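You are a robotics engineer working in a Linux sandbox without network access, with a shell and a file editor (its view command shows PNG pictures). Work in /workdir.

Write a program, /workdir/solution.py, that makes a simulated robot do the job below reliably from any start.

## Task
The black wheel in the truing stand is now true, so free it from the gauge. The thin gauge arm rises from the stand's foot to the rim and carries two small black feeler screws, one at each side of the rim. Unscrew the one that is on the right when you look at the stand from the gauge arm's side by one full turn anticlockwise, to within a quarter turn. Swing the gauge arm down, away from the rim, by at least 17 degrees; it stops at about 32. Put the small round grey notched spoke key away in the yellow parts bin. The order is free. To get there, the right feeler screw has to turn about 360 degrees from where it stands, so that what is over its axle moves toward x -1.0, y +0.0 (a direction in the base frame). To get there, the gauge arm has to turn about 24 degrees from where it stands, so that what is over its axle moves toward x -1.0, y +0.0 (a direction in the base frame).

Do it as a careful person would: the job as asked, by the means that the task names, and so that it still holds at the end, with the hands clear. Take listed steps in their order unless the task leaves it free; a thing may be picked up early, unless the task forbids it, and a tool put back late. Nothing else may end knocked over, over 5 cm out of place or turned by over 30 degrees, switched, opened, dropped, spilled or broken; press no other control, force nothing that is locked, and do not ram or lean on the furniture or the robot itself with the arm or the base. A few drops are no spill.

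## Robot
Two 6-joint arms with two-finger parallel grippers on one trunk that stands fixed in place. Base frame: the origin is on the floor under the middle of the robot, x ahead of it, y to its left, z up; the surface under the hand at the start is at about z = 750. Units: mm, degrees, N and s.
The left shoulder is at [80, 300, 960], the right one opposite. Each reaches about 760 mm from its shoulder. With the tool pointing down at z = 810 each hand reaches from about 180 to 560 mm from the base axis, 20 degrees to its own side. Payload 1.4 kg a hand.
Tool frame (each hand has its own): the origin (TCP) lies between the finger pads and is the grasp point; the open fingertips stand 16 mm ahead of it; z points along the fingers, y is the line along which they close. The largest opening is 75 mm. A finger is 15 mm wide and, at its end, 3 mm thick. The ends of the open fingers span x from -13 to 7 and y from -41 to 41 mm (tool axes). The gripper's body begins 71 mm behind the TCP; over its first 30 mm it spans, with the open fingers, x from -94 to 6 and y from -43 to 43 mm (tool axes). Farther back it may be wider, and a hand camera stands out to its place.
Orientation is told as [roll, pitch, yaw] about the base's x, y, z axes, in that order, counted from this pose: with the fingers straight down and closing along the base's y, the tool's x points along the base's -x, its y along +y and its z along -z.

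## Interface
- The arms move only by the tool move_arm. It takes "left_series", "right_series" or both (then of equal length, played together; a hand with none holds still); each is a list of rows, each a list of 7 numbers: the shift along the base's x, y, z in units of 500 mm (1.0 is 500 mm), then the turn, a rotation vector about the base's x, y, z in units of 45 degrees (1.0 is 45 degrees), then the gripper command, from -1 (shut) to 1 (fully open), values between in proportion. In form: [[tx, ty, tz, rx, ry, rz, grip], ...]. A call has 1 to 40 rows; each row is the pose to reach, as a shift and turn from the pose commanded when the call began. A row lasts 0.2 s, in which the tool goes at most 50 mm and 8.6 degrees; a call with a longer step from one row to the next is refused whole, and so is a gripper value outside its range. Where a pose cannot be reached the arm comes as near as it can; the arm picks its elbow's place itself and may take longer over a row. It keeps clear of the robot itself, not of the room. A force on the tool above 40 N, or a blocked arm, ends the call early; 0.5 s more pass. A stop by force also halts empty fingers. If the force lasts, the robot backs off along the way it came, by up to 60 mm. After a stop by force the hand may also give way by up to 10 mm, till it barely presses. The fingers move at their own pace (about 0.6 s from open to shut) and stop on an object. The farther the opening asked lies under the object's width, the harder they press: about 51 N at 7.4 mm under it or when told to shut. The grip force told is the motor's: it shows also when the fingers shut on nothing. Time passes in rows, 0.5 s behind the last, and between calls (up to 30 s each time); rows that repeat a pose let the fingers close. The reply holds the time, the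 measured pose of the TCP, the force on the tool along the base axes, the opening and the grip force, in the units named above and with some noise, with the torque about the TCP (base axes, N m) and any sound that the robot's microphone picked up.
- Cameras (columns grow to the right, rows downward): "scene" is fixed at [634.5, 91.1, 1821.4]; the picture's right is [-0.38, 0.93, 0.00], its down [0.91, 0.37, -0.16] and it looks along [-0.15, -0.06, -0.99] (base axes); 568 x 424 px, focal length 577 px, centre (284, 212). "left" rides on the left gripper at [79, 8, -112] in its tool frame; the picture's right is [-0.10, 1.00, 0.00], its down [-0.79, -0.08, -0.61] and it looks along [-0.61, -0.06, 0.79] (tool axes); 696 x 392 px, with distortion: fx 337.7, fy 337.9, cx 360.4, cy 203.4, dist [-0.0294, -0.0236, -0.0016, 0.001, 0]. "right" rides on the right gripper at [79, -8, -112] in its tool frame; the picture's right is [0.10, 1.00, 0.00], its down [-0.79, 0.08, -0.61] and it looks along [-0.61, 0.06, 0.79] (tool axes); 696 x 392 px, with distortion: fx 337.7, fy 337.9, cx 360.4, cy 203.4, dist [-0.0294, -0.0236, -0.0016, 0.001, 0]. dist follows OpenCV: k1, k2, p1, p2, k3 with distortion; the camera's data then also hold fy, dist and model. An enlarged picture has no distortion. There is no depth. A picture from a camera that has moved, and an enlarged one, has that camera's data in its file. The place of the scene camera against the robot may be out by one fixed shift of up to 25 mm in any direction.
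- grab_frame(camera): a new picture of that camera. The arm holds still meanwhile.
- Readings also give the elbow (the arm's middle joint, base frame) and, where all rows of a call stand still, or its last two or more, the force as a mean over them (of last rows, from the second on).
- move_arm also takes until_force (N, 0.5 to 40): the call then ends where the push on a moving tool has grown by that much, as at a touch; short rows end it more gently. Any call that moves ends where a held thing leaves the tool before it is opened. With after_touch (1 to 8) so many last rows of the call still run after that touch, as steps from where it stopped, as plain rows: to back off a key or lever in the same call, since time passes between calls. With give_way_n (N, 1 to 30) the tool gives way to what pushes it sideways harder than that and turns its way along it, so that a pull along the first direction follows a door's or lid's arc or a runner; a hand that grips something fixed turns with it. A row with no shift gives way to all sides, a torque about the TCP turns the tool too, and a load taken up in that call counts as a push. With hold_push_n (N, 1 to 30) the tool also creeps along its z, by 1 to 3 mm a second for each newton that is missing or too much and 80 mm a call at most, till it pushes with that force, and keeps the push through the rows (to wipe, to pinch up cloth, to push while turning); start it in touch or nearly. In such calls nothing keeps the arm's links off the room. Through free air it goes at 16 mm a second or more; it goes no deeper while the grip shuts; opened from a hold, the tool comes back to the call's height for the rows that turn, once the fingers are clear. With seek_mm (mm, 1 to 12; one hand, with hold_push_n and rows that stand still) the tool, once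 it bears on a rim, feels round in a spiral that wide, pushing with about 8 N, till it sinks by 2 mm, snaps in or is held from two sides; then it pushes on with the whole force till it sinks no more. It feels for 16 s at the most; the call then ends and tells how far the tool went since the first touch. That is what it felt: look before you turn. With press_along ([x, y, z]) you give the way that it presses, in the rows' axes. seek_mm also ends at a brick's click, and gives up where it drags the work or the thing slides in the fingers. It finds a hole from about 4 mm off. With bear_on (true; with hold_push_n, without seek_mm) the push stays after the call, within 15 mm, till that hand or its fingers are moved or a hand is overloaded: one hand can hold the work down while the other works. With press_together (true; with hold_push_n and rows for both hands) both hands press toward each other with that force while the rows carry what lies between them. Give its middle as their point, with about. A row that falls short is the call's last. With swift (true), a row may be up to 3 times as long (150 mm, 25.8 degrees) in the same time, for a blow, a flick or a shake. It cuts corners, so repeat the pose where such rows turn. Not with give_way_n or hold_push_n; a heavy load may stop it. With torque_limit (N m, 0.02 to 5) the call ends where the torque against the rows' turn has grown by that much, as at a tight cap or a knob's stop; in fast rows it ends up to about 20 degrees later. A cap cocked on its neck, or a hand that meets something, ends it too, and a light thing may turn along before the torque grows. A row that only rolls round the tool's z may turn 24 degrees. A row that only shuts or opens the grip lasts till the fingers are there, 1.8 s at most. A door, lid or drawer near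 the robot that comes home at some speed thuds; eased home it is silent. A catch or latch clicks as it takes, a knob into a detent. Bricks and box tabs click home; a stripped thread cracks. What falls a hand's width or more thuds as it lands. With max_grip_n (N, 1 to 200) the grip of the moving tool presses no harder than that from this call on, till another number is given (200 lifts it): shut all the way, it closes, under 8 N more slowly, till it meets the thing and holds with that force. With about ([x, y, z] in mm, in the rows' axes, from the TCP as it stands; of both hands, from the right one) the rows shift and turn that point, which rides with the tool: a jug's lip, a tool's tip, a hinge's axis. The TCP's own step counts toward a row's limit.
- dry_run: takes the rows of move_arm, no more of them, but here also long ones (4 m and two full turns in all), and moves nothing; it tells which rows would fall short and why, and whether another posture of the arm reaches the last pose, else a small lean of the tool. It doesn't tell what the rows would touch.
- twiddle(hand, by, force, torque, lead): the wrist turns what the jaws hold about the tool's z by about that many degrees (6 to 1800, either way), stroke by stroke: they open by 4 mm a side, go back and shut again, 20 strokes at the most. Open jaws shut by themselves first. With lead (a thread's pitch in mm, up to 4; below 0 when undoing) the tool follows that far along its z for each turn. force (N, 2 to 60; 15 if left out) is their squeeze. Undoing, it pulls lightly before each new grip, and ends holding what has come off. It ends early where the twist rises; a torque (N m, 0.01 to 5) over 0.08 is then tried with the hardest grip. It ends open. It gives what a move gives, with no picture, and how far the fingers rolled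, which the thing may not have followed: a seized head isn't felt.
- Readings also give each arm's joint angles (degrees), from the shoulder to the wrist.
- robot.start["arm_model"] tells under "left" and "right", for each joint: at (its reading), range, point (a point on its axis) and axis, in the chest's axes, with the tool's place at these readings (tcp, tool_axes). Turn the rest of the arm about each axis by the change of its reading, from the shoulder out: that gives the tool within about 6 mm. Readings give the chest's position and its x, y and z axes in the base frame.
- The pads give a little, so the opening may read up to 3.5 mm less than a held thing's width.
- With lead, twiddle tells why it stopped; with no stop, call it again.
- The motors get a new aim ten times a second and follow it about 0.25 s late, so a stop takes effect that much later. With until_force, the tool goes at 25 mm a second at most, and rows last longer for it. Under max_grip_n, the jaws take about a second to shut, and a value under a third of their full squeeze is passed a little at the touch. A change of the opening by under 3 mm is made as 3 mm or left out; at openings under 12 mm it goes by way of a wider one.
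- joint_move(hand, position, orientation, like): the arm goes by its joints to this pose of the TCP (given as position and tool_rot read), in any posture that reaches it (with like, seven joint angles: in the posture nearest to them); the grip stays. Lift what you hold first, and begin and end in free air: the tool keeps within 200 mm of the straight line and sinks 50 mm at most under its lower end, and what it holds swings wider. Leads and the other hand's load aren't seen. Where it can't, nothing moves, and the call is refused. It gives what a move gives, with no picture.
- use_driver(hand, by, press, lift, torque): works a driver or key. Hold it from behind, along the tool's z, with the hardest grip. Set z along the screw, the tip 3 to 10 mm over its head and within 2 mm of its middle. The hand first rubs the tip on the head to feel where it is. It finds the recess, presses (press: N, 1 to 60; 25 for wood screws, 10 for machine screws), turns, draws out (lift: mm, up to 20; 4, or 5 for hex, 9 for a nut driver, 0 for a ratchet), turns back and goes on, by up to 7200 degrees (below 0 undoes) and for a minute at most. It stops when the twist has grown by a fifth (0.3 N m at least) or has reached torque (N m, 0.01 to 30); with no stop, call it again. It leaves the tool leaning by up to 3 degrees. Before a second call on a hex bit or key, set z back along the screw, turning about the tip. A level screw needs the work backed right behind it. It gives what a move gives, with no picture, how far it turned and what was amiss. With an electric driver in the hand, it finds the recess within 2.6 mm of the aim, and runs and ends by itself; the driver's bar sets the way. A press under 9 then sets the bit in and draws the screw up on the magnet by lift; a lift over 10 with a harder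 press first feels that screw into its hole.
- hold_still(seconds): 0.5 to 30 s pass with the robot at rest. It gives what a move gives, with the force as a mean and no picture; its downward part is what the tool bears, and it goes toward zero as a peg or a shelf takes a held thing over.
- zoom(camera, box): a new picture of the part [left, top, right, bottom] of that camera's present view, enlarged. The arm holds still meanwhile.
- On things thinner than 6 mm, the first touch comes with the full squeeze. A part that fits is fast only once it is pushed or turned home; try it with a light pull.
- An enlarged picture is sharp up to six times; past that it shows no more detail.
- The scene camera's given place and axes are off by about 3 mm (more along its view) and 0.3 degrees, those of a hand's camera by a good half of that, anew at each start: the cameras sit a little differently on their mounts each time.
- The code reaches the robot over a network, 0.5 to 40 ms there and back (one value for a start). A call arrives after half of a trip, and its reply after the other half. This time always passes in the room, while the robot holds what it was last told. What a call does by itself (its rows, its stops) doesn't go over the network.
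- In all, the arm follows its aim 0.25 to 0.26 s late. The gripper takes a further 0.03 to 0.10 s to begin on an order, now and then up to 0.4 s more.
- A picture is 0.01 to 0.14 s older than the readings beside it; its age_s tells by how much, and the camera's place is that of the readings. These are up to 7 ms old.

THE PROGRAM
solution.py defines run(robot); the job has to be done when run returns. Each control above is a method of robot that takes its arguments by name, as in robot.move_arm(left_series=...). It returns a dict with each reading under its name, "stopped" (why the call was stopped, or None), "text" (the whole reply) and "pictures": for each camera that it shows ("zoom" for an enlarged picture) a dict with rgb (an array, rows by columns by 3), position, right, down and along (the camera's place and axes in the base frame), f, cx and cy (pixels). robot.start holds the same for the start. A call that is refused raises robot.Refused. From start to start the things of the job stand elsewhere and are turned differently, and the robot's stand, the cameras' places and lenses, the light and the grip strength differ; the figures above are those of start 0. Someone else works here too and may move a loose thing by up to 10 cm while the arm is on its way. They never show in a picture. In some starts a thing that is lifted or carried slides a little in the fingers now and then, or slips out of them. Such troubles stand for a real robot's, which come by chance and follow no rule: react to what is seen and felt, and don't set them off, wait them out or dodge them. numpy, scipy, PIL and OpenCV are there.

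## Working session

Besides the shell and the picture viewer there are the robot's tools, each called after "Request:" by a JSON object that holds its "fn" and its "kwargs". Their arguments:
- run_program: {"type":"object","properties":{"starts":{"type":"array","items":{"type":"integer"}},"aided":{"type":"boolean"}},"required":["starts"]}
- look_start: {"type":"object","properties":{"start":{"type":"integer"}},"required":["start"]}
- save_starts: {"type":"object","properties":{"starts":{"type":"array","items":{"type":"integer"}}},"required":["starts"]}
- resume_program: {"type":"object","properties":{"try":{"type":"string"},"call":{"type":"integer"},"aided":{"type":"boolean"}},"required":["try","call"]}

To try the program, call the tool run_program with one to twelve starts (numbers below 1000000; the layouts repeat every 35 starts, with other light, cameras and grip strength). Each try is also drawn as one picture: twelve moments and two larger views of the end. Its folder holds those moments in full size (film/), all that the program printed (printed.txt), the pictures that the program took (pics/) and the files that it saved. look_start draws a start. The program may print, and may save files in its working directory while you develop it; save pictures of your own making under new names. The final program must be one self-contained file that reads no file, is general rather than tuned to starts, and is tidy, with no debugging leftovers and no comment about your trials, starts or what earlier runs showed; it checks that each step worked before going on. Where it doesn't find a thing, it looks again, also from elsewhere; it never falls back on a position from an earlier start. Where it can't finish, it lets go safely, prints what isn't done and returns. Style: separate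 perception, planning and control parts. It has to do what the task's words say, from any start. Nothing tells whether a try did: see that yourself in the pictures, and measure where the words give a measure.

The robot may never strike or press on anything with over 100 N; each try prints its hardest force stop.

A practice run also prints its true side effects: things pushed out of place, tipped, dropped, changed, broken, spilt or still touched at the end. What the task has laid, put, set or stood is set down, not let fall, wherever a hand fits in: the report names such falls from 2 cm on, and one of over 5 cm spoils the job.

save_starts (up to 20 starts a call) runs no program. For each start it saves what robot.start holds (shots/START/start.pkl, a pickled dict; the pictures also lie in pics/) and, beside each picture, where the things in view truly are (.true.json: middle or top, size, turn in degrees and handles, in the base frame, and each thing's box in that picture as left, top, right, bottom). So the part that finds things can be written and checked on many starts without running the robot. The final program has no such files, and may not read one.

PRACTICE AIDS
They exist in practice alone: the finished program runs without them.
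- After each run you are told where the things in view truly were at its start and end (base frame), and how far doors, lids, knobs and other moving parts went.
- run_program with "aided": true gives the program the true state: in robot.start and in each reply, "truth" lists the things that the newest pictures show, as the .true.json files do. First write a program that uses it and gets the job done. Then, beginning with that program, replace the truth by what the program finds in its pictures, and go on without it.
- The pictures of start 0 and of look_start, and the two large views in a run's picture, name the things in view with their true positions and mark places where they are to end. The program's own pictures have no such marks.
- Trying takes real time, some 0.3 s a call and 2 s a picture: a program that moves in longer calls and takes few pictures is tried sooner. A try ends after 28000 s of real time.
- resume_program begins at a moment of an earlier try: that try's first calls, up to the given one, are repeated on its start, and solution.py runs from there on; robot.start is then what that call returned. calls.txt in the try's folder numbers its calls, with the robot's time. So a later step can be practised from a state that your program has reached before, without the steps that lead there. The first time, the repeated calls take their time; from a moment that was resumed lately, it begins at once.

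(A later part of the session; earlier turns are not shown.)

```bash
cd /workdir/dev; cat p3_planning.py p4_control.py
```

```text
# ======================================================================================
# Planning
# ======================================================================================

class Kinematics:
    """The six joints of one arm. The tool is truly turned by skew from what they give; it swivels with the arm."""

    UPPER_ARM, FOREARM, WRIST_LINK = np.array([[264.0, 0, 0], [245.0, 0, 60.0], [74.0, 0, 0]])
    WRIST_TO_TCP = np.array([44.0, 0, 166.3])
    SHOULDER_RADIUS = 20.0
    LOW = np.array([-148.0, -88, 0, -88, 2, -118])
    HIGH = np.array([173.0, 118, 175, 88, 178, 118])

    def __init__(self, sign):
        self.sign = sign
        self.base = np.array([60.0, 300.0 * sign, 960.0])
        self.skew = np.eye(3)

    def swivel(self, position):
        return heading(position - self.base)

    def skew_at(self, position):
        swivel = turn(Z, self.swivel(position))
        return swivel @ self.skew @ swivel.swapaxes(-1, -2)

    def true_pose(self, read):
        return Pose(read.position, self.skew_at(read.position) @ read.axes)

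    def read_pose(self, true):
        return Pose(true.position, self.skew_at(true.position).swapaxes(-1, -2) @ true.axes)

    def solve(self, pose):
        """The joint angles of a tool pose, or of a stack of them, and how much farther the arm could stretch."""
        axes = self.read_pose(pose).axes
        wrist = pose.position - axes @ self.WRIST_TO_TCP - self.base
        swivel = heading(wrist)
        tool_x, tool_y, tool_z = (turn(Z, -swivel) @ axes).T
        dip = np.arctan2(-tool_z[2], tool_z[0])
        roll = np.arctan2(tool_y[0] * np.sin(dip) + tool_y[2] * np.cos(dip),
                          -tool_x[0] * np.sin(dip) - tool_x[2] * np.cos(dip))
        upper, fore, link = np.linalg.norm([self.UPPER_ARM, self.FOREARM, self.WRIST_LINK], axis=1)
        out = np.hypot(wrist[..., 0], wrist[..., 1]) - link * np.cos(dip) - self.SHOULDER_RADIUS
        up = wrist[..., 2] + link * np.sin(dip)
        bend = np.arccos(np.clip((out ** 2 + up ** 2 - upper ** 2 - fore ** 2) / (2 * upper * fore), -1, 1))
        rise = np.arctan2(up, out) + np.arctan2(fore * np.sin(bend), upper + fore * np.cos(bend))
        elbow = bend + np.arctan2(self.FOREARM[2], self.FOREARM[0])
        joints = np.degrees([-self.sign * np.radians(swivel), np.pi / 2 - rise, elbow,
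                             (dip + rise - elbow + np.pi) % (2 * np.pi) - np.pi,
                             np.pi / 2 + self.sign * np.arcsin(np.clip(tool_z[1], -1, 1)), -self.sign * roll])
        return joints.T, upper + fore - np.hypot(out, up)

    def joints(self, pose):
        return self.solve(pose)[0]

    def pose(self, joints):
        axes = turn(Z, -self.sign * joints[0])
        position = self.base + self.SHOULDER_RADIUS * axes[:, 0]
        for angle, link in zip(joints[1:4] - [90, 0, 0], (self.UPPER_ARM, self.FOREARM, self.WRIST_LINK)):
            axes = axes @ turn(Y, angle)
            position = position + axes @ link
        axes = axes @ turn(Z, self.sign * (joints[4] - 90)) @ turn(X, -self.sign * joints[5]) @ turn(Y, 90)
        return self.true_pose(Pose(position + axes @ self.WRIST_TO_TCP, axes))

    def margins(self, stack):
        """By how many degrees the joints stay within their ranges at each pose; 3 mm of stretch count as one."""
        joints, slack = self.solve(stack)
        return np.column_stack([joints - self.LOW, self.HIGH - joints, slack / 3 - 1]).min(axis=1)

    def margin(self, poses):
        return self.margins(Pose.stack(poses)).min()

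    def path(self, start, goal):
        """Poses on the way along which all joints turn evenly."""
        first, last = self.joints(start), self.joints(goal)
        count = int(np.abs(last - first).max() / 6) + 1
        while True:
            path = [self.pose(joints) for joints in np.linspace(first, last, count + 1)]
            if (np.array([a.gap(b) for a, b in zip(path, path[1:])]) < (36, 7)).all():
                return path[1:]
            count += 1

    def folded(self, swivel, tilt=12, out=270, up=80):
        """The hand drawn in and raised, with the arm turned to a heading."""
        return Pose(self.base + turn(Z, swivel) @ [out, 0, up], downward_axes(swivel, tilt))

    def drawn_in(self, pose):
        return self.folded(self.swivel(pose.position))

    def parked(self):
        return self.folded(90 * self.sign)

    def lookouts(self):
        """Poses from which the hand's camera sees the near and the far parts of the table."""
        swivels = self.sign * np.array([-30, 10, 50])
        return [self.folded(swivel, 0, 220, 35) for swivel in swivels] + [self.folded(swivel, 36) for swivel in swivels]


class Surroundings:
    """The things that a hand has to keep clear of; for that hand they all appear shifted by offset."""

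    def __init__(self, things, offset=0.0):
        self.things, self.offset = [thing for thing in things if thing], offset

    def distances(self, stack, points):
        """At each pose, the distances of tool points from the things, and of all but the fingers from the table."""
        placed = stack.position[:, None] - self.offset + points @ stack.axes.transpose(0, 2, 1)
        above_table = np.minimum(placed[:, points[:, 2] < -30, 2] - TABLE_Z, Solid.FAR)
        return np.hstack([above_table] + [thing.distance(placed) for thing in self.things])

    def clearance(self, poses, points):
        return self.distances(Pose.stack(poses), points).min()


def straight_path(start, goal, step=30.0, step_angle=6.0):
    distance, angle = start.gap(goal)
    count = int(max(distance / step, angle / step_angle)) + 1
    return [start.toward(goal, part) for part in np.arange(1, count + 1) / count]


def arc_path(start, centre, axis, degrees, step):
    count = int(abs(degrees) / step) + 1
    return [start.turned(centre, turn(axis, angle)) for angle in np.linspace(0, degrees, count + 1)]


def plan_route(kinematics, surroundings, start, goal, width):
    """The first way between two poses that keeps well clear, else the clearest one."""
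    def above(pose):
        return pose.shifted(max(0.0, TABLE_Z + 220 - pose.position[2]) * Z)

    points, drawn_in = hand_points(width), kinematics.drawn_in
    wanted = surroundings.clearance([start, goal], points) - 3
    routes = []
    for stops in ([], [above(goal)], [above(start), above(goal)], [drawn_in(goal), above(goal)],
                  [above(start), drawn_in(start), drawn_in(goal), above(goal)], [drawn_in(start), drawn_in(goal)]):
        stops = [start] + [stop for stop in stops if kinematics.margin([stop]) > 4] + [goal]
        path = [pose for a, b in zip(stops, stops[1:]) for pose in kinematics.path(a, b)]
        routes.append((surroundings.clearance(path, points), path))
        if routes[-1][0] >= wanted:
            break
    clearance, path = max(routes, key=lambda route: route[0])
    if clearance < 6:
        raise Trouble("no clear way for the arm")
    return path


def downward_axes(yaw, tilt, lean=0.0):
    """Tool axes with the fingers down; tilt swings them away from the camera's side, lean sideways."""
    return turn(Z, yaw) @ turn(Y, -tilt) @ turn(X, lean) @ TOOL_DOWN


class Reach(namedtuple("Reach", "top bottom")):
    """A straight way down for the tool, given in the frame of the thing that it leads to."""

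    def at(self, thing, part):
        """The tool pose a part of the way up from the bottom."""
        local = self.bottom.toward(self.top, part)
        return Pose(thing.pose.to_base(local.position), thing.pose.axes @ local.axes)


LEAST_ROOM, NEEDED_ROOM, AMPLE_ROOM = 5.0, 16.0, 22.0
LEAST_MARGIN, NEEDED_MARGIN, AMPLE_MARGIN = 1.0, 5.0, 14.0
REACH_HEIGHT = 160.0
YAW_RANGES = [(-50, 50), (-140, -50), (50, 140)]
WAY_BOUNDS = [(-40, 100), (-60, 60), (-25, 30)]
KEY_OPENING, RELEASE_OPENING = 56.0, 44.0


def key_grips(undersides, axes):
    """A stack of tool poses with the lowest part of the fingertips beside the middle of the key's underside."""
    tips = axes @ block((-5.5, 5.5), (-KEY_RADIUS, KEY_RADIUS), [FINGERTIP]).T
    return Pose(undersides - np.column_stack([tips[:, :2].mean(axis=2), tips[:, 2].min(axis=1)]), axes)


def off_sight(pose, thing):
    """By how many degrees the hand's camera misses having a thing just ahead of the fingers; also for a stack."""
    x, _, z = (np.einsum("...i,...ij->...j", thing.anchor - pose.position, pose.axes) - CAMERA_ON_TOOL).T
    return np.maximum(np.abs(np.degrees(np.arctan2(-x, z)) - 23) - 6, 0)


def plan_lookout(kinematics, surroundings, top, thing):
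    """The pose nearest to the top of a reach from which the hand's camera has a thing in sight."""
    outward = turn(Z, kinematics.swivel(thing.anchor))
    places = thing.anchor + block(range(-200, 1, 25), (-50, 0, 50), (180, 210)) @ outward.T
    attitudes = [outward @ downward_axes(*angles) for angles in product(range(-90, 91, 30), range(-10, 31, 10))]
    poses = [top] + [Pose(*pair) for pair in product(places, attitudes)]
    stack = Pose.stack(poses)
    usable = (off_sight(stack, thing) < 5) & (kinematics.margins(stack) > NEEDED_MARGIN - 2)
    usable &= surroundings.distances(stack, hand_points(KEY_OPENING)).min(axis=1) > NEEDED_ROOM
    return min(compress(poses, usable), key=lambda pose: np.dot(top.gap(pose), (1, 2)), default=top)


def plan_reach(kinematics, surroundings, thing, points, regions, cost):
    """The way down to a spot on a thing that gives the hand and the joints most room for its cost, or None.

    Each region bounds the spot's x and y and the hand's tilt, lean and yaw; cost judges the first four.
    """
    outward = turn(Z, kinematics.swivel(thing.anchor))

    def poses(choices, part):
        x, y, tilt, lean, yaw, back, aside, raised = choices
        spots = thing.pose.to_base(np.column_stack([x, y, np.full(len(x), thing.FLOOR)]))
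        bottom = key_grips(spots, outward @ downward_axes(yaw, tilt, lean))
        way = np.column_stack([-back, aside, np.full(len(x), REACH_HEIGHT)]) @ outward.T
        return Pose(bottom.position + part * way, bottom.axes @ turn(Y, -part * raised))

    def measures(choices):
        """The hand's least room, how much of it is short of room, and the joints' least margin."""
        margin = np.minimum(*(kinematics.margins(poses(choices, part)) for part in (0, 1)))
        room, crowding, near = np.zeros(len(margin)), np.full(len(margin), 100.0), margin > -5
        distances = np.hstack([surroundings.distances(poses(choices[:, near], part), points)
                               for part in (0, 0.12, 0.3, 0.55, 0.9)])
        room[near] = distances.min(axis=1)
        crowding[near] = np.sqrt(np.maximum(NEEDED_ROOM - distances, 0).sum(axis=1))
        return room, crowding, margin

    def loss(choices):
        room, crowding, margin = measures(choices)
        awkward = np.hypot(*choices[5:7]) / 50 + np.abs(choices[7]) / 15 + np.abs(choices[4]) / 50
        awkward += cost(*choices[:4]) + np.minimum(off_sight(poses(choices, 1), thing), 25) / 4
        needed = 2 * np.minimum(room, NEEDED_ROOM) - crowding + 7 * np.minimum(margin, NEEDED_MARGIN)
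        return awkward - needed - np.minimum(room, AMPLE_ROOM) - np.minimum(margin, AMPLE_MARGIN) / 2

    results = []
    for _ in range(2):
        results += [differential_evolution(loss, region + WAY_BOUNDS, popsize=10, maxiter=60, seed=RANDOM,
                                           polish=False, vectorized=True, updating="deferred") for region in regions]
        best = min(results, key=attrgetter("fun")).x[:, None]
        room, _, margin = measures(best)
        if room > NEEDED_ROOM:
            break
    if room < LEAST_ROOM or margin < LEAST_MARGIN:
        return None
    ends = (poses(best, part) for part in (1, 0))
    return Reach(*(Pose(thing.pose.to_local(end.position[0]), thing.pose.axes.T @ end.axes[0]) for end in ends))


def plan_pick(kinematics, surroundings, key):
    sight = np.linspace(CAMERA_ON_TOOL, [0, 0, 0], 15)
    points = np.vstack([hand_points(KEY_OPENING), sight])
    regions = [[(0, 0), (0, 0), (-25, 45), (0, 0), yaws] for yaws in YAW_RANGES]
    return plan_reach(kinematics, surroundings, key, points, regions, lambda x, y, tilt, lean: np.abs(tilt) / 5)


def plan_place(kinematics, surroundings, parts_bin):
    """How to lay the key on the bin's floor, beside what lies there if the hand has room for that."""
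    def cost(x, y, tilt, lean):
        free = np.hypot(x - parts_bin.contents[:, :1], y - parts_bin.contents[:, 1:2]).min(axis=0, initial=100)
        return np.clip(KEY_RADIUS + 20 - free, 0, 24) / 6 + np.abs(tilt) / 15 + np.abs(lean) / 10

    key = lathe([(KEY_RADIUS - 5, FINGERTIP - 3)], 12)[:, 0, [0, 2, 1]]
    regions = [[(-40, 40), (-82, 82), (-30, 30), (-30, 30), yaws] for yaws in YAW_RANGES]
    regions += [[(-40, 40), end, (30, 52), (-30, 30), YAW_RANGES[0]] for end in ((-82, -60), (60, 82))]
    points = np.vstack([hand_points(RELEASE_OPENING), key])
    return plan_reach(kinematics, surroundings, parts_bin, points, regions, cost)


KNOB_ON_PADS = np.array([-1.0, 0.0, 7.0])
KnobPlan = namedtuple("KnobPlan", "slant pitch merit")


def knob_grip(stand, plan):
    """The tool on the right knob, slanted from the screw's axis and pitched about it."""
    axes = stand.pose.axes @ turn(Y, plan.pitch) @ turn(Z, -plan.slant) @ np.column_stack([-X, Z, Y])
    return Pose(stand.knob - axes @ KNOB_ON_PADS, axes)


def swing_path(stand, grip, degrees):
    return arc_path(grip, stand.pose.position, -stand.axis, degrees, 2.0)


def unscrew_path(stand, grip, degrees):
    return arc_path(grip, stand.knob, -stand.axis, degrees, 5.0)


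def retreat_path(stand, grip, distance):
    return straight_path(grip, grip.backed(distance), 10)


def plan_knob_move(kinematics, stand, path_for, amount):
    """The grip that leaves the joints most room in a move with the knob, or None."""
    plans = []
    for slant, pitch in product((45, 60, 75, 90), np.arange(0, 100, 3.0)):
        path = path_for(stand, knob_grip(stand, KnobPlan(slant, pitch, 0)), amount)
        margin = kinematics.margin(path[::4] + path[-1:])
        if margin > 2:
            plans.append(KnobPlan(slant, pitch, min(margin, 20) - slant / 10 - abs(pitch - 45) / 30))
    return max(plans, key=attrgetter("merit"), default=None)


# ======================================================================================
# Control
# ======================================================================================

class Camera:
    """A camera of the robot, giving pictures without distortion; its axes are off by about TILT degrees."""

    TILT = 0.3

    def __init__(self, robot, name):
        self.robot, self.name = robot, name
        self.lens = View(robot.start["pictures"][name])

    def _take(self, box):
        return View(self.robot.zoom(camera=self.name, box=box)["pictures"]["zoom"])

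    def view(self):
        return self._take([0, 0, *self.lens.size.tolist()])

    def enlarged(self, earlier, point, radius):
        """A picture of a radius (mm) round a point, aimed by an earlier view from the same place."""
        self.lens.pose, size = earlier.pose, self.lens.size
        half = size / 2 * np.clip(2 * radius * self.lens.scale(point) / size[1], 1 / 6, 1)
        centre = np.clip(self.lens.project(point), half, size - half)
        return self._take([int(round(value)) for value in np.r_[centre - half, centre + half]])


class Arm(Camera):
    """One arm with its gripper and camera. Its joints are soft, so the command leads them by their friction."""

    TILT = 3.0
    LONGEST_ROW = 48.0, 8.4
    MOST_LEAD, MOST_SKEW = 60.0, 12.0
    FRICTION = np.array([0.12, 0.65, 0.3, 0.25, 0.18, 0.2])

    def __init__(self, robot, name, sign):
        super().__init__(robot, name)
        self.kinematics = Kinematics(sign)
        self._read(robot.start)
        self.command, self.opening = self.pose, FULL_OPENING
        self.camera_error = np.zeros(3)

    def _read(self, reply):
        rotation = Rotation.from_euler("xyz", reply[f"{self.name}_tool_rot"], degrees=True).as_matrix()
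        self.pose = self.kinematics.true_pose(Pose(np.array(reply[f"{self.name}_position"]), rotation @ TOOL_DOWN))
        self.width = reply[f"{self.name}_width"]

    def _take(self, box):
        view = super()._take(box)
        view.pose = view.pose.turned(self.pose.position, self.kinematics.skew_at(self.pose.position))
        view.pose = view.pose.shifted(-self.pose.axes @ self.camera_error)
        view.hide([self.pose.to_base(piece) for piece in hand_pieces(self.width, self.opening == 0)])
        return view

    def calibrate_camera(self):
        self.camera_error += find_fingertips(self.view(), self.pose)

    def align(self, seen, true_axes):
        """Correct the tool's axes by a thing whose true axes are known; gives that thing, corrected too."""
        kinematics, rotation = self.kinematics, true_axes @ seen.pose.axes.T
        swivel = turn(Z, kinematics.swivel(self.pose.position))
        skew = swivel.T @ rotation @ swivel @ kinematics.skew
        if np.linalg.norm(turn_vector(skew)) > self.MOST_SKEW:
            return seen
        readings = [kinematics.read_pose(pose) for pose in (self.pose, self.command)]
        kinematics.skew = skew
        self.pose, self.command = map(kinematics.true_pose, readings)
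        return seen._replace(pose=seen.pose.turned(self.pose.position, rotation))

    def _play(self, commands):
        aims = [self.kinematics.read_pose(self.command)]
        for command in commands:
            aims += straight_path(aims[-1], self.kinematics.read_pose(command), *self.LONGEST_ROW)
        for first in range(0, len(aims) - 1, 40):
            start, *batch = aims[first:first + 41]
            rows = [np.r_[(aim.position - start.position) / 500, turn_vector(aim.axes @ start.axes.T) / 45,
                          2 * self.opening / FULL_OPENING - 1].tolist() for aim in batch]
            reply = self.robot.move_arm(**{f"{self.name}_series": rows})
            self._read(reply)
            stopped = reply["stopped"] or "short by" in reply["text"] and "a pose is out of reach"
            self.command = self.pose if stopped else self.kinematics.true_pose(batch[-1])
            if stopped:
                raise Trouble(f"the {self.name} arm didn't get there: {stopped}")

    def follow(self, path):
        joints = np.array([self.kinematics.joints(pose) for pose in [self.pose] + path])
        lead, commands = np.zeros(6), []
        for step, aim in zip(np.diff(joints, axis=0), joints[1:]):
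            lead = np.clip(lead + 8 * step, -self.FRICTION, self.FRICTION)
            commands.append(self.kinematics.pose(aim + lead))
        self._play(commands + commands[-1:])

    def move(self, goal, step=25.0):
        self.follow(straight_path(self.pose, goal, step))

    def leave(self, near, far):
        """Draw back, slowly at first, and all the way even if the move is stopped once."""
        try:
            self.follow(straight_path(self.pose, near, 8) + straight_path(near, far, 18))
        except Trouble:
            self.move(far, 12)

    def settle(self, goal):
        """Make up for what the soft joints leave of a move through free air."""
        aim = self.kinematics.joints(goal)
        for _ in range(3):
            if self.pose.gap(goal)[0] < 1.2:
                return
            present = self.kinematics.joints(self.pose)
            way, lead = np.sign(aim - present), self.kinematics.joints(self.command) - present
            lead = np.where(np.abs(aim - present) > 0.05, way * np.maximum(way * lead, self.FRICTION), lead / 2)
            command = self.kinematics.pose(aim + lead)
            self._play(straight_path(self.command, command) + [command])

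    def insist(self, goal, way):
        """Push on along a way till the hand has brought something stiff to the goal."""
        for _ in range(5):
            lag = (goal.position - self.pose.position) @ way
            if lag < 4 or (self.command.position - self.pose.position) @ way > self.MOST_LEAD:
                return
            command = self.command.shifted(min(lag, 15) * way)
            self._play(straight_path(self.command, command, 4) + [command])

    def relax(self):
        """Stop pressing."""
        self._play(straight_path(self.command, self.pose, 10))

    def feel_down(self, depth):
        """Lower the hand in short steps till it lags behind them, then ease off; tells whether it touched."""
        start = self.pose
        for step in np.arange(3, depth, 3):
            self.follow([start.shifted(-step * Z)])
            if step - (start.position - self.pose.position)[2] > 4.5:
                self.relax()
                return True
        return False

    def jump(self, goal):
        """Go by the robot's own joint motion, which also tells exactly what is commanded."""
        rotation = Rotation.from_matrix(self.kinematics.read_pose(goal).axes @ TOOL_DOWN)
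        self._read(self.robot.joint_move(hand=self.name, position=goal.position.tolist(),
                                         orientation=rotation.as_euler("xyz", degrees=True).tolist()))
        self.command = goal

    def set_opening(self, opening):
        self.opening = opening
        self._play([self.command] * 4)

    def holds(self, width):
        return self.opening == 0 and -6 < self.width - width < 4
```

```bash
cd /workdir/dev; cat p5_job.py; cat dbg.py; cat build.sh; cat show.py
```

```text
# ======================================================================================
# The job
# ======================================================================================

SWING, LEAST_SWING = 24.0, 20.0
FULL_TURN, STROKE, TURN_TOLERANCE = 360.0, 60.0, 15.0
KNOB_OPENING, KNOB_STANDOFF, VIEWING_DISTANCE = 50.0, 15.0, 130.0
ATTEMPTS = 5


class Workshop:
    """The robot's arms and cameras, and what is known of the things around them."""

    def __init__(self, robot):
        self.scene = Camera(robot, "scene")
        self.arms = [Arm(robot, "left", 1), Arm(robot, "right", -1)]
        self.stand = self.bin = None

    def prepare(self):
        for arm in self.arms:
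            arm.calibrate_camera()
        for arm in self.arms:
            arm.follow(arm.kinematics.path(arm.pose, arm.kinematics.drawn_in(arm.pose)))
            arm.jump(arm.kinematics.parked())

    def surroundings(self, offset=0.0):
        return Surroundings([self.stand, self.bin], offset)

    def travel(self, arm, goal):
        arm.follow(plan_route(arm.kinematics, self.surroundings(), arm.pose, goal, arm.width))

    def park(self):
        for arm in self.arms:
            parked = arm.kinematics.parked()
            if arm.pose.gap(parked)[0] > 30:
                self.travel(arm, parked)
                arm.jump(parked)

    def search(self, name, finder):
        """What a finder gives with the scene camera, or else with a hand's camera from several places."""
        found = finder(self.scene) or finder(self.scene)
        for arm in self.arms:
            for lookout in arm.kinematics.lookouts():
                if not found:
                    self.travel(arm, lookout)
                    found = finder(arm)
            self.park()
        if not found:
            raise Trouble(f"the {name} is nowhere to be seen")
        return found

    def find_stand(self):
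        self.stand = self.stand or self.search("truing stand", find_stand)

    def nearest_arm(self, point):
        return min(self.arms, key=lambda arm: np.linalg.norm(point - arm.kinematics.base))


class KeyErrand:
    """Puts the spoke key away in the parts bin."""

    name = "the spoke key is not put away"

    def __init__(self, shop):
        self.shop = shop
        self.picked_from = None

    def attempt(self):
        shop = self.shop
        shop.find_stand()
        shop.bin = shop.search("parts bin", find_bin)
        if not self.holder():
            key = self.find()
            if shop.bin.encloses(key.anchor):
                return
            self.pick(Key.at(key.anchor))
        if not shop.bin.encloses((self.place(self.holder()) or self.find()).anchor):
            raise Trouble("the key didn't stay in the bin")

    def find(self):
        self.shop.park()
        return self.shop.search("spoke key", partial(find_key, first=self.shop.bin.anchor))

    def holder(self):
        return next((arm for arm in self.shop.arms if arm.holds(2 * KEY_RADIUS)), None)

    def go_over(self, arm, thing, plan, look):
        """Bring the hand over a thing; gives a reach for it, and the thing as that hand sees it."""
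        shop = self.shop
        for _ in range(3):
            reach = plan(thing)
            if not reach:
                break
            shop.travel(arm, plan_lookout(arm.kinematics, shop.surroundings(), reach.at(thing, 1), thing))
            expected, thing = thing, look(arm, thing, 16)
            margin = arm.kinematics.margin([reach.at(thing, 0), reach.at(thing, 1)])
            if margin > LEAST_MARGIN and thing.pose.gap(expected.pose)[1] < 20:
                return reach, thing
        raise Trouble("the hand can't reach there")

    @staticmethod
    def look_at_key(arm, key, shift):
        seen = key_near(arm, arm.view(), key.anchor, 3.5 * shift, shift).thing
        if not seen:
            raise Trouble("the key is no longer where it was")
        return arm.align(seen, np.eye(3))

    def look_at_bin(self, arm, parts_bin, shift):
        seen, cover = fit_bin(arm.view(), parts_bin, shift, shift / 4, 0.015)
        if cover < GOOD_COVER:
            raise Trouble("the bin is no longer where it was")
        self.shop.bin = arm.align(seen, turn(Z, seen.yaw))
        return self.shop.bin

    def pick(self, known):
        shop = self.shop
        arm = shop.nearest_arm(shop.bin.anchor)
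        arm.set_opening(KEY_OPENING)
        reach, key = self.go_over(
            arm, known, lambda key: plan_pick(arm.kinematics, shop.surroundings(key.anchor - known.anchor), key),
            self.look_at_key)
        try:
            arm.move(reach.at(key, 1))
            for part in (0.5, 0.15):
                arm.move(reach.at(key, part))
                key = self.look_at_key(arm, key, 6)
            arm.move(reach.at(key, 0.035), 8)
            arm.settle(reach.at(key, 0.035))
            arm.feel_down(24)
            self.picked_from = arm.pose
            arm.set_opening(0)
            if not self.holder():
                arm.set_opening(KEY_OPENING)
        finally:
            arm.leave(reach.at(key, 0.2), reach.at(key, 1))
        if not self.holder():
            raise Trouble("the fingers missed the key")

    def place(self, arm):
        """Lay the key on the bin's floor; gives it as the hand then sees it, or None where a wall is in the way."""
        shop = self.shop
        reach, parts_bin = self.go_over(
            arm, shop.bin, lambda parts_bin: plan_place(arm.kinematics, shop.surroundings(), parts_bin), self.look_at_bin)
        shop.travel(arm, reach.at(parts_bin, 1))
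        try:
            for part in (1, 0.65):
                arm.move(reach.at(parts_bin, part))
                if off_sight(arm.pose, parts_bin) < 12:
                    parts_bin = self.look_at_bin(arm, parts_bin, 4)
            arm.move(reach.at(parts_bin, 0.1), 12)
            arm.feel_down(36)
            if not self.holder():
                raise Trouble("the key slipped from the fingers")
            if (arm.pose.position - reach.at(parts_bin, 0).position)[2] > 28:
                raise Trouble("the hand was held up over the bin's floor")
            arm.set_opening(RELEASE_OPENING)
        finally:
            arm.leave(reach.at(parts_bin, 0.2), reach.at(parts_bin, 1))
        return key_near(arm, arm.view(), reach.at(parts_bin, 0).to_base(FINGERTIP * Z), 30, 6).thing

    def let_go(self):
        """Put a key that is still held back where it was taken."""
        arm = self.holder()
        if arm:
            self.shop.travel(arm, self.picked_from.shifted(REACH_HEIGHT * Z))
            arm.move(self.picked_from.shifted(10 * Z))
            arm.feel_down(30)
            arm.set_opening(KEY_OPENING)
            arm.move(self.picked_from.shifted(REACH_HEIGHT * Z))


class GaugeErrand:
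    """Swings the gauge arm down and unscrews its right feeler screw, both by that screw's knob."""

    name = "the wheel is not freed from the gauge"

    def __init__(self, shop):
        self.shop = shop
        self.arm = None
        self.turned = 0.0

    def attempt(self):
        self.shop.find_stand()
        self.approach()
        try:
            for _ in range(14):
                swing, left = self.shop.stand.swing, FULL_TURN - self.turned
                if swing < LEAST_SWING:
                    self.move_knob(swing_path, SWING - swing)
                elif left > TURN_TOLERANCE:
                    self.move_knob(unscrew_path, min(left, STROKE))
                else:
                    return
            raise Trouble("the knob doesn't follow the hand")
        finally:
            self.withdraw()

    def plan(self, path_for, amount):
        plan = plan_knob_move(self.arm.kinematics, self.shop.stand, path_for, amount)
        if not plan:
            raise Trouble("the hand can't follow the knob")
        return plan

    def look(self, shift, angle, swing):
        """Find the gauge anew with the hand's camera, given by how much its place, axes and swing may be off."""
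        stand = self.shop.stand
        swing = swing if stand.swing else 0.05
        for wider in (1, 2):
            seen, score = fit_stand(self.arm, self.arm.view(), stand, wider * shift, angle, wider * swing)
            if score > GOOD_FIT:
                self.shop.stand = self.arm.align(seen, stand.pose.axes)
                return
        raise Trouble("the gauge is not where it was expected")

    def approach(self):
        shop = self.shop

        def suitability(arm):
            plan = plan_knob_move(arm.kinematics, shop.stand, swing_path, max(SWING - shop.stand.swing, 1))
            return plan.merit if plan else -np.inf

        self.arm = max(shop.arms, key=suitability)
        plan = self.plan(retreat_path, VIEWING_DISTANCE)
        self.arm.set_opening(KNOB_OPENING)
        shop.travel(self.arm, knob_grip(shop.stand, plan).backed(VIEWING_DISTANCE))
        self.look(20, 4, 8)
        self.arm.move(knob_grip(shop.stand, plan).backed(50))
        self.look(5, 1.5, 2)

    def take_knob(self, path_for, degrees):
        """Shut the fingers on the knob, in a grip that suits the move to come."""
        shop, arm = self.shop, self.arm
        plan = self.plan(path_for, degrees)
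        arm.move(knob_grip(shop.stand, plan).shifted(-KNOB_STANDOFF * shop.stand.axis))
        self.look(4, 1.5, 1)
        grip = knob_grip(shop.stand, plan)
        arm.move(grip, 8)
        arm.settle(grip)
        arm.set_opening(0)

    def move_knob(self, path_for, degrees):
        """Carry the knob along a path, book how far the gauge arm and the screw went with the hand, and let go."""
        shop, arm = self.shop, self.arm
        self.take_knob(path_for, degrees)
        start, gripped = arm.pose, arm.holds(KNOB_DIAMETER)
        try:
            if gripped:
                path = path_for(shop.stand, start, degrees)
                arm.follow(path[1:])
                if path_for is swing_path:
                    arm.insist(path[-1], unit(path[-1].position - path[-2].position))
                arm.relax()
        finally:
            if gripped:
                swung = shop.stand.swing_between(*(pose.to_base(KNOB_ON_PADS) for pose in (start, arm.pose)))
                self.turned += -turn_vector(arm.pose.axes @ start.axes.T) @ shop.stand.axis - swung
                shop.stand = shop.stand._replace(swing=shop.stand.swing + swung)
            arm.set_opening(KNOB_OPENING)
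            arm.move(arm.pose.shifted(-KNOB_STANDOFF * shop.stand.axis))
        if path_for is swing_path or self.turned > FULL_TURN - TURN_TOLERANCE:
            self.look(5, 2, 2)

    def withdraw(self):
        plan = self.plan(retreat_path, VIEWING_DISTANCE)
        self.arm.move(knob_grip(self.shop.stand, plan).backed(VIEWING_DISTANCE))

    def let_go(self):
        if self.arm:
            self.arm.set_opening(KNOB_OPENING)


def carry_out(errand, shop, failures):
    """Try an errand till it is done, with the arms drawn back between tries; gives what went wrong last, or None."""
    trouble = None
    for _ in range(ATTEMPTS):
        try:
            shop.park()
            errand.attempt()
            return None
        except failures as error:
            trouble = error
    with suppress(*failures):
        errand.let_go()
    return trouble


def run(robot):
    failures = (Trouble, robot.Refused)
    shop = Workshop(robot)
    with suppress(*failures):
        shop.prepare()
    for errand in (KeyErrand(shop), GaugeErrand(shop)):
        trouble = carry_out(errand, shop, failures)
        if trouble:
            print(f"Not done: {errand.name} ({trouble})")
    with suppress(*failures):
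        shop.park()
import pickle,time,functools,traceback
np.set_printoptions(precision=1,suppress=True,linewidth=200)
LOG=open('log.txt','w');T0=time.process_time()
def log(*a): print('%4.0f'%(time.process_time()-T0),*a,file=LOG,flush=True)
SHOTS=[];STATE={}
def wrap(owner,name,after):
    get=(lambda:owner[name]) if isinstance(owner,dict) else (lambda:owner.__dict__[name])
    f=get();static=isinstance(f,staticmethod);f=f.__func__ if static else f
    @functools.wraps(f)
    def g(*a,**k):
        try: r=f(*a,**k)
        except Exception as e:
            log('EXC',name,repr(e)[:200]);raise
        after(r,*a,**k);return r
    g=staticmethod(g) if static else g
    if isinstance(owner,dict): owner[name]=g
    else: setattr(owner,name,g)
G=globals()
def att(p): e=Rotation.from_matrix(p.axes@TOOL_DOWN).as_euler('xyz',degrees=True);return np.array([e[2],-e[1],e[0]])
wrap(Arm,'_read',lambda r,a,reply:setattr(a,'reply',reply))
def take(v,cam,box):
    v.n=len(SHOTS);v.cam=cam;SHOTS.append(dict(tag=cam.name,view=v,fits=[],tool=tuple(getattr(cam,'pose',v.pose)),width=getattr(cam,'width',0)))
wrap(Camera,'_take',take)
def note(v,thing,score): SHOTS[v.n]['fits'].append((type(thing).__name__,tuple(thing.pose),tuple(thing[1:]),score))
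def dump():
    out=[]
    for s in SHOTS:
        v=s['view'];out.append(dict(s,view=None,pose=tuple(v.pose),focal=v.focal,centre=v.centre,png=cv2.imencode('.png',v.rgb.astype(np.uint8))[1],hidden=cv2.imencode('.png',v.hidden)[1]))
    pickle.dump(out,open('shots.pkl','wb'))
def _fs(r,cam,wide,prior,*a):
    note(wide,*r)
    if len(SHOTS)>wide.n+1: note(SHOTS[wide.n+1]['view'],*r)
    log('#%d stand %.2f'%(wide.n,r.score),'knob',r.thing.knob,'d',r.thing.knob-prior.knob,'rot',turn_vector(r.thing.pose.axes@prior.pose.axes.T),'swing %.1f backed %.2f'%r.thing[1:])
wrap(G,'fit_stand',_fs)
def _fb(r,v,prior,*a): note(v,*r);log('#%d bin %.3f'%(v.n,r.score),r.thing.anchor,'yaw %.1f'%heading(r.thing.pose.axes[:,0]),'d',r.thing.anchor-prior.anchor,'rot',turn_vector(r.thing.pose.axes@prior.pose.axes.T))
wrap(G,'fit_bin',_fb)
def _fk(r,v,prior,*a): note(v,*r);log('#%d key %.2f'%(v.n,r.score),r.thing.anchor,'d',r.thing.anchor-prior.anchor,'rot',turn_vector(r.thing.pose.axes))
wrap(G,'fit_key',_fk)
wrap(Arm,'align',lambda r,a,*x:log('   skew',turn_vector(a.kinematics.skew),'anchor',r.anchor,'in tool',a.pose.to_local(r.anchor)))
wrap(Arm,'calibrate_camera',lambda r,a:log(a.name,'cam err',a.camera_error))
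def _pr(r,kin,S,thing,pts,*a):
    if not r: return log('NO PLAN')
    ps=[r.at(thing,x) for x in np.linspace(0,1,11)];log('reach',ps[0].position,att(ps[0]),'top',ps[-1].position,att(ps[-1]),'room %.0f margin %.0f'%(S.clearance(ps,pts),kin.margin(ps)))
wrap(G,'plan_reach',_pr)
wrap(G,'plan_knob_move',lambda r,k,s,p,d:log('knobplan',k.sign,p.__name__,'%.1f'%d,r and np.array(r)))
def _fo(r,a,path):
    R=a.reply;h=a.name
    log('  ',h[0],'t%.0f'%R['t'],len(path),'at',a.pose.position,'miss',a.pose.position-path[-1].position,'%.1f'%a.pose.gap(path[-1])[1],'w',a.width,'F',np.array(R[h+'_wrist_force']))
wrap(Arm,'follow',_fo)
wrap(Arm,'insist',lambda r,a,g,w:log('   insisted',a.pose.position-g.position,'lead',a.command.position-a.pose.position,a.reply[a.name+'_wrist_force']))
wrap(Arm,'relax',lambda r,a:log('   relaxed',a.pose.position))
wrap(Arm,'settle',lambda r,a,g:log('   settled',a.pose.position-g.position))
wrap(Arm,'feel_down',lambda r,a,d:log('touch',r,a.pose.position))
wrap(Arm,'set_opening',lambda r,a,o:log('opening',o,'->',a.width,a.reply[a.name+'_grasp_force']))
wrap(GaugeErrand,'move_knob',lambda r,e,*a:log('turned %.1f swing %.1f'%(e.turned,e.shop.stand.swing)))
for c in (KeyErrand,GaugeErrand): wrap(c,'attempt',lambda r,e:log('DONE',type(e).__name__))
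wrap(Workshop,'park',lambda r,s:None)
_run=run
def run(robot):
    try: _run(robot)
    finally:
        robot.zoom(camera='scene',box=[0,0,568,424])
        dump();t=open('log.txt').read();print('pics',len(SHOTS),'cpu %.0f'%(time.process_time()-T0),[l[5:110] for l in t.split('\n') if 'EXC attempt' in l or 'EXC park' in l])
#!/bin/bash
cd /workdir/dev; out=../solution.py; : > $out; first=1
for f in p[0-5]_*.py "$@"; do [ $first = 1 ] || printf '\n\n' >> $out; first=0; python -c "import sys;print(open('$f').read().strip('\n'))" >> $out; done
python -c "import ast;ast.parse(open('/workdir/solution.py').read())"
exec(open('/workdir/dev/devlib.py').read())
ims=[];cache={}
for a in sys.argv[2:]:
    s,ns=a.split(':');V=shots(rundir(s))
    for n in ns.split(','):
        v=V[int(n)];im=np.clip(v.rgb[:,:,::-1],0,255).astype(np.uint8).copy();im[v.hidden>0]=im[v.hidden>0]//4*3+np.array([50,0,0],np.uint8)
        if v.fits: th,sc=max(v.fits,key=lambda f:f[1]);draw(v,th,im=im)
        cv2.putText(im,f'{s}#{n}'+(' %.2f'%sc if v.fits else ''),(5,22),0,.7,(255,255,0),2);ims.append(im)
c=int(sys.argv[1]);cv2.imwrite('/workdir/dev/t.png',tile(ims,c,min(696,1500//c)))
```

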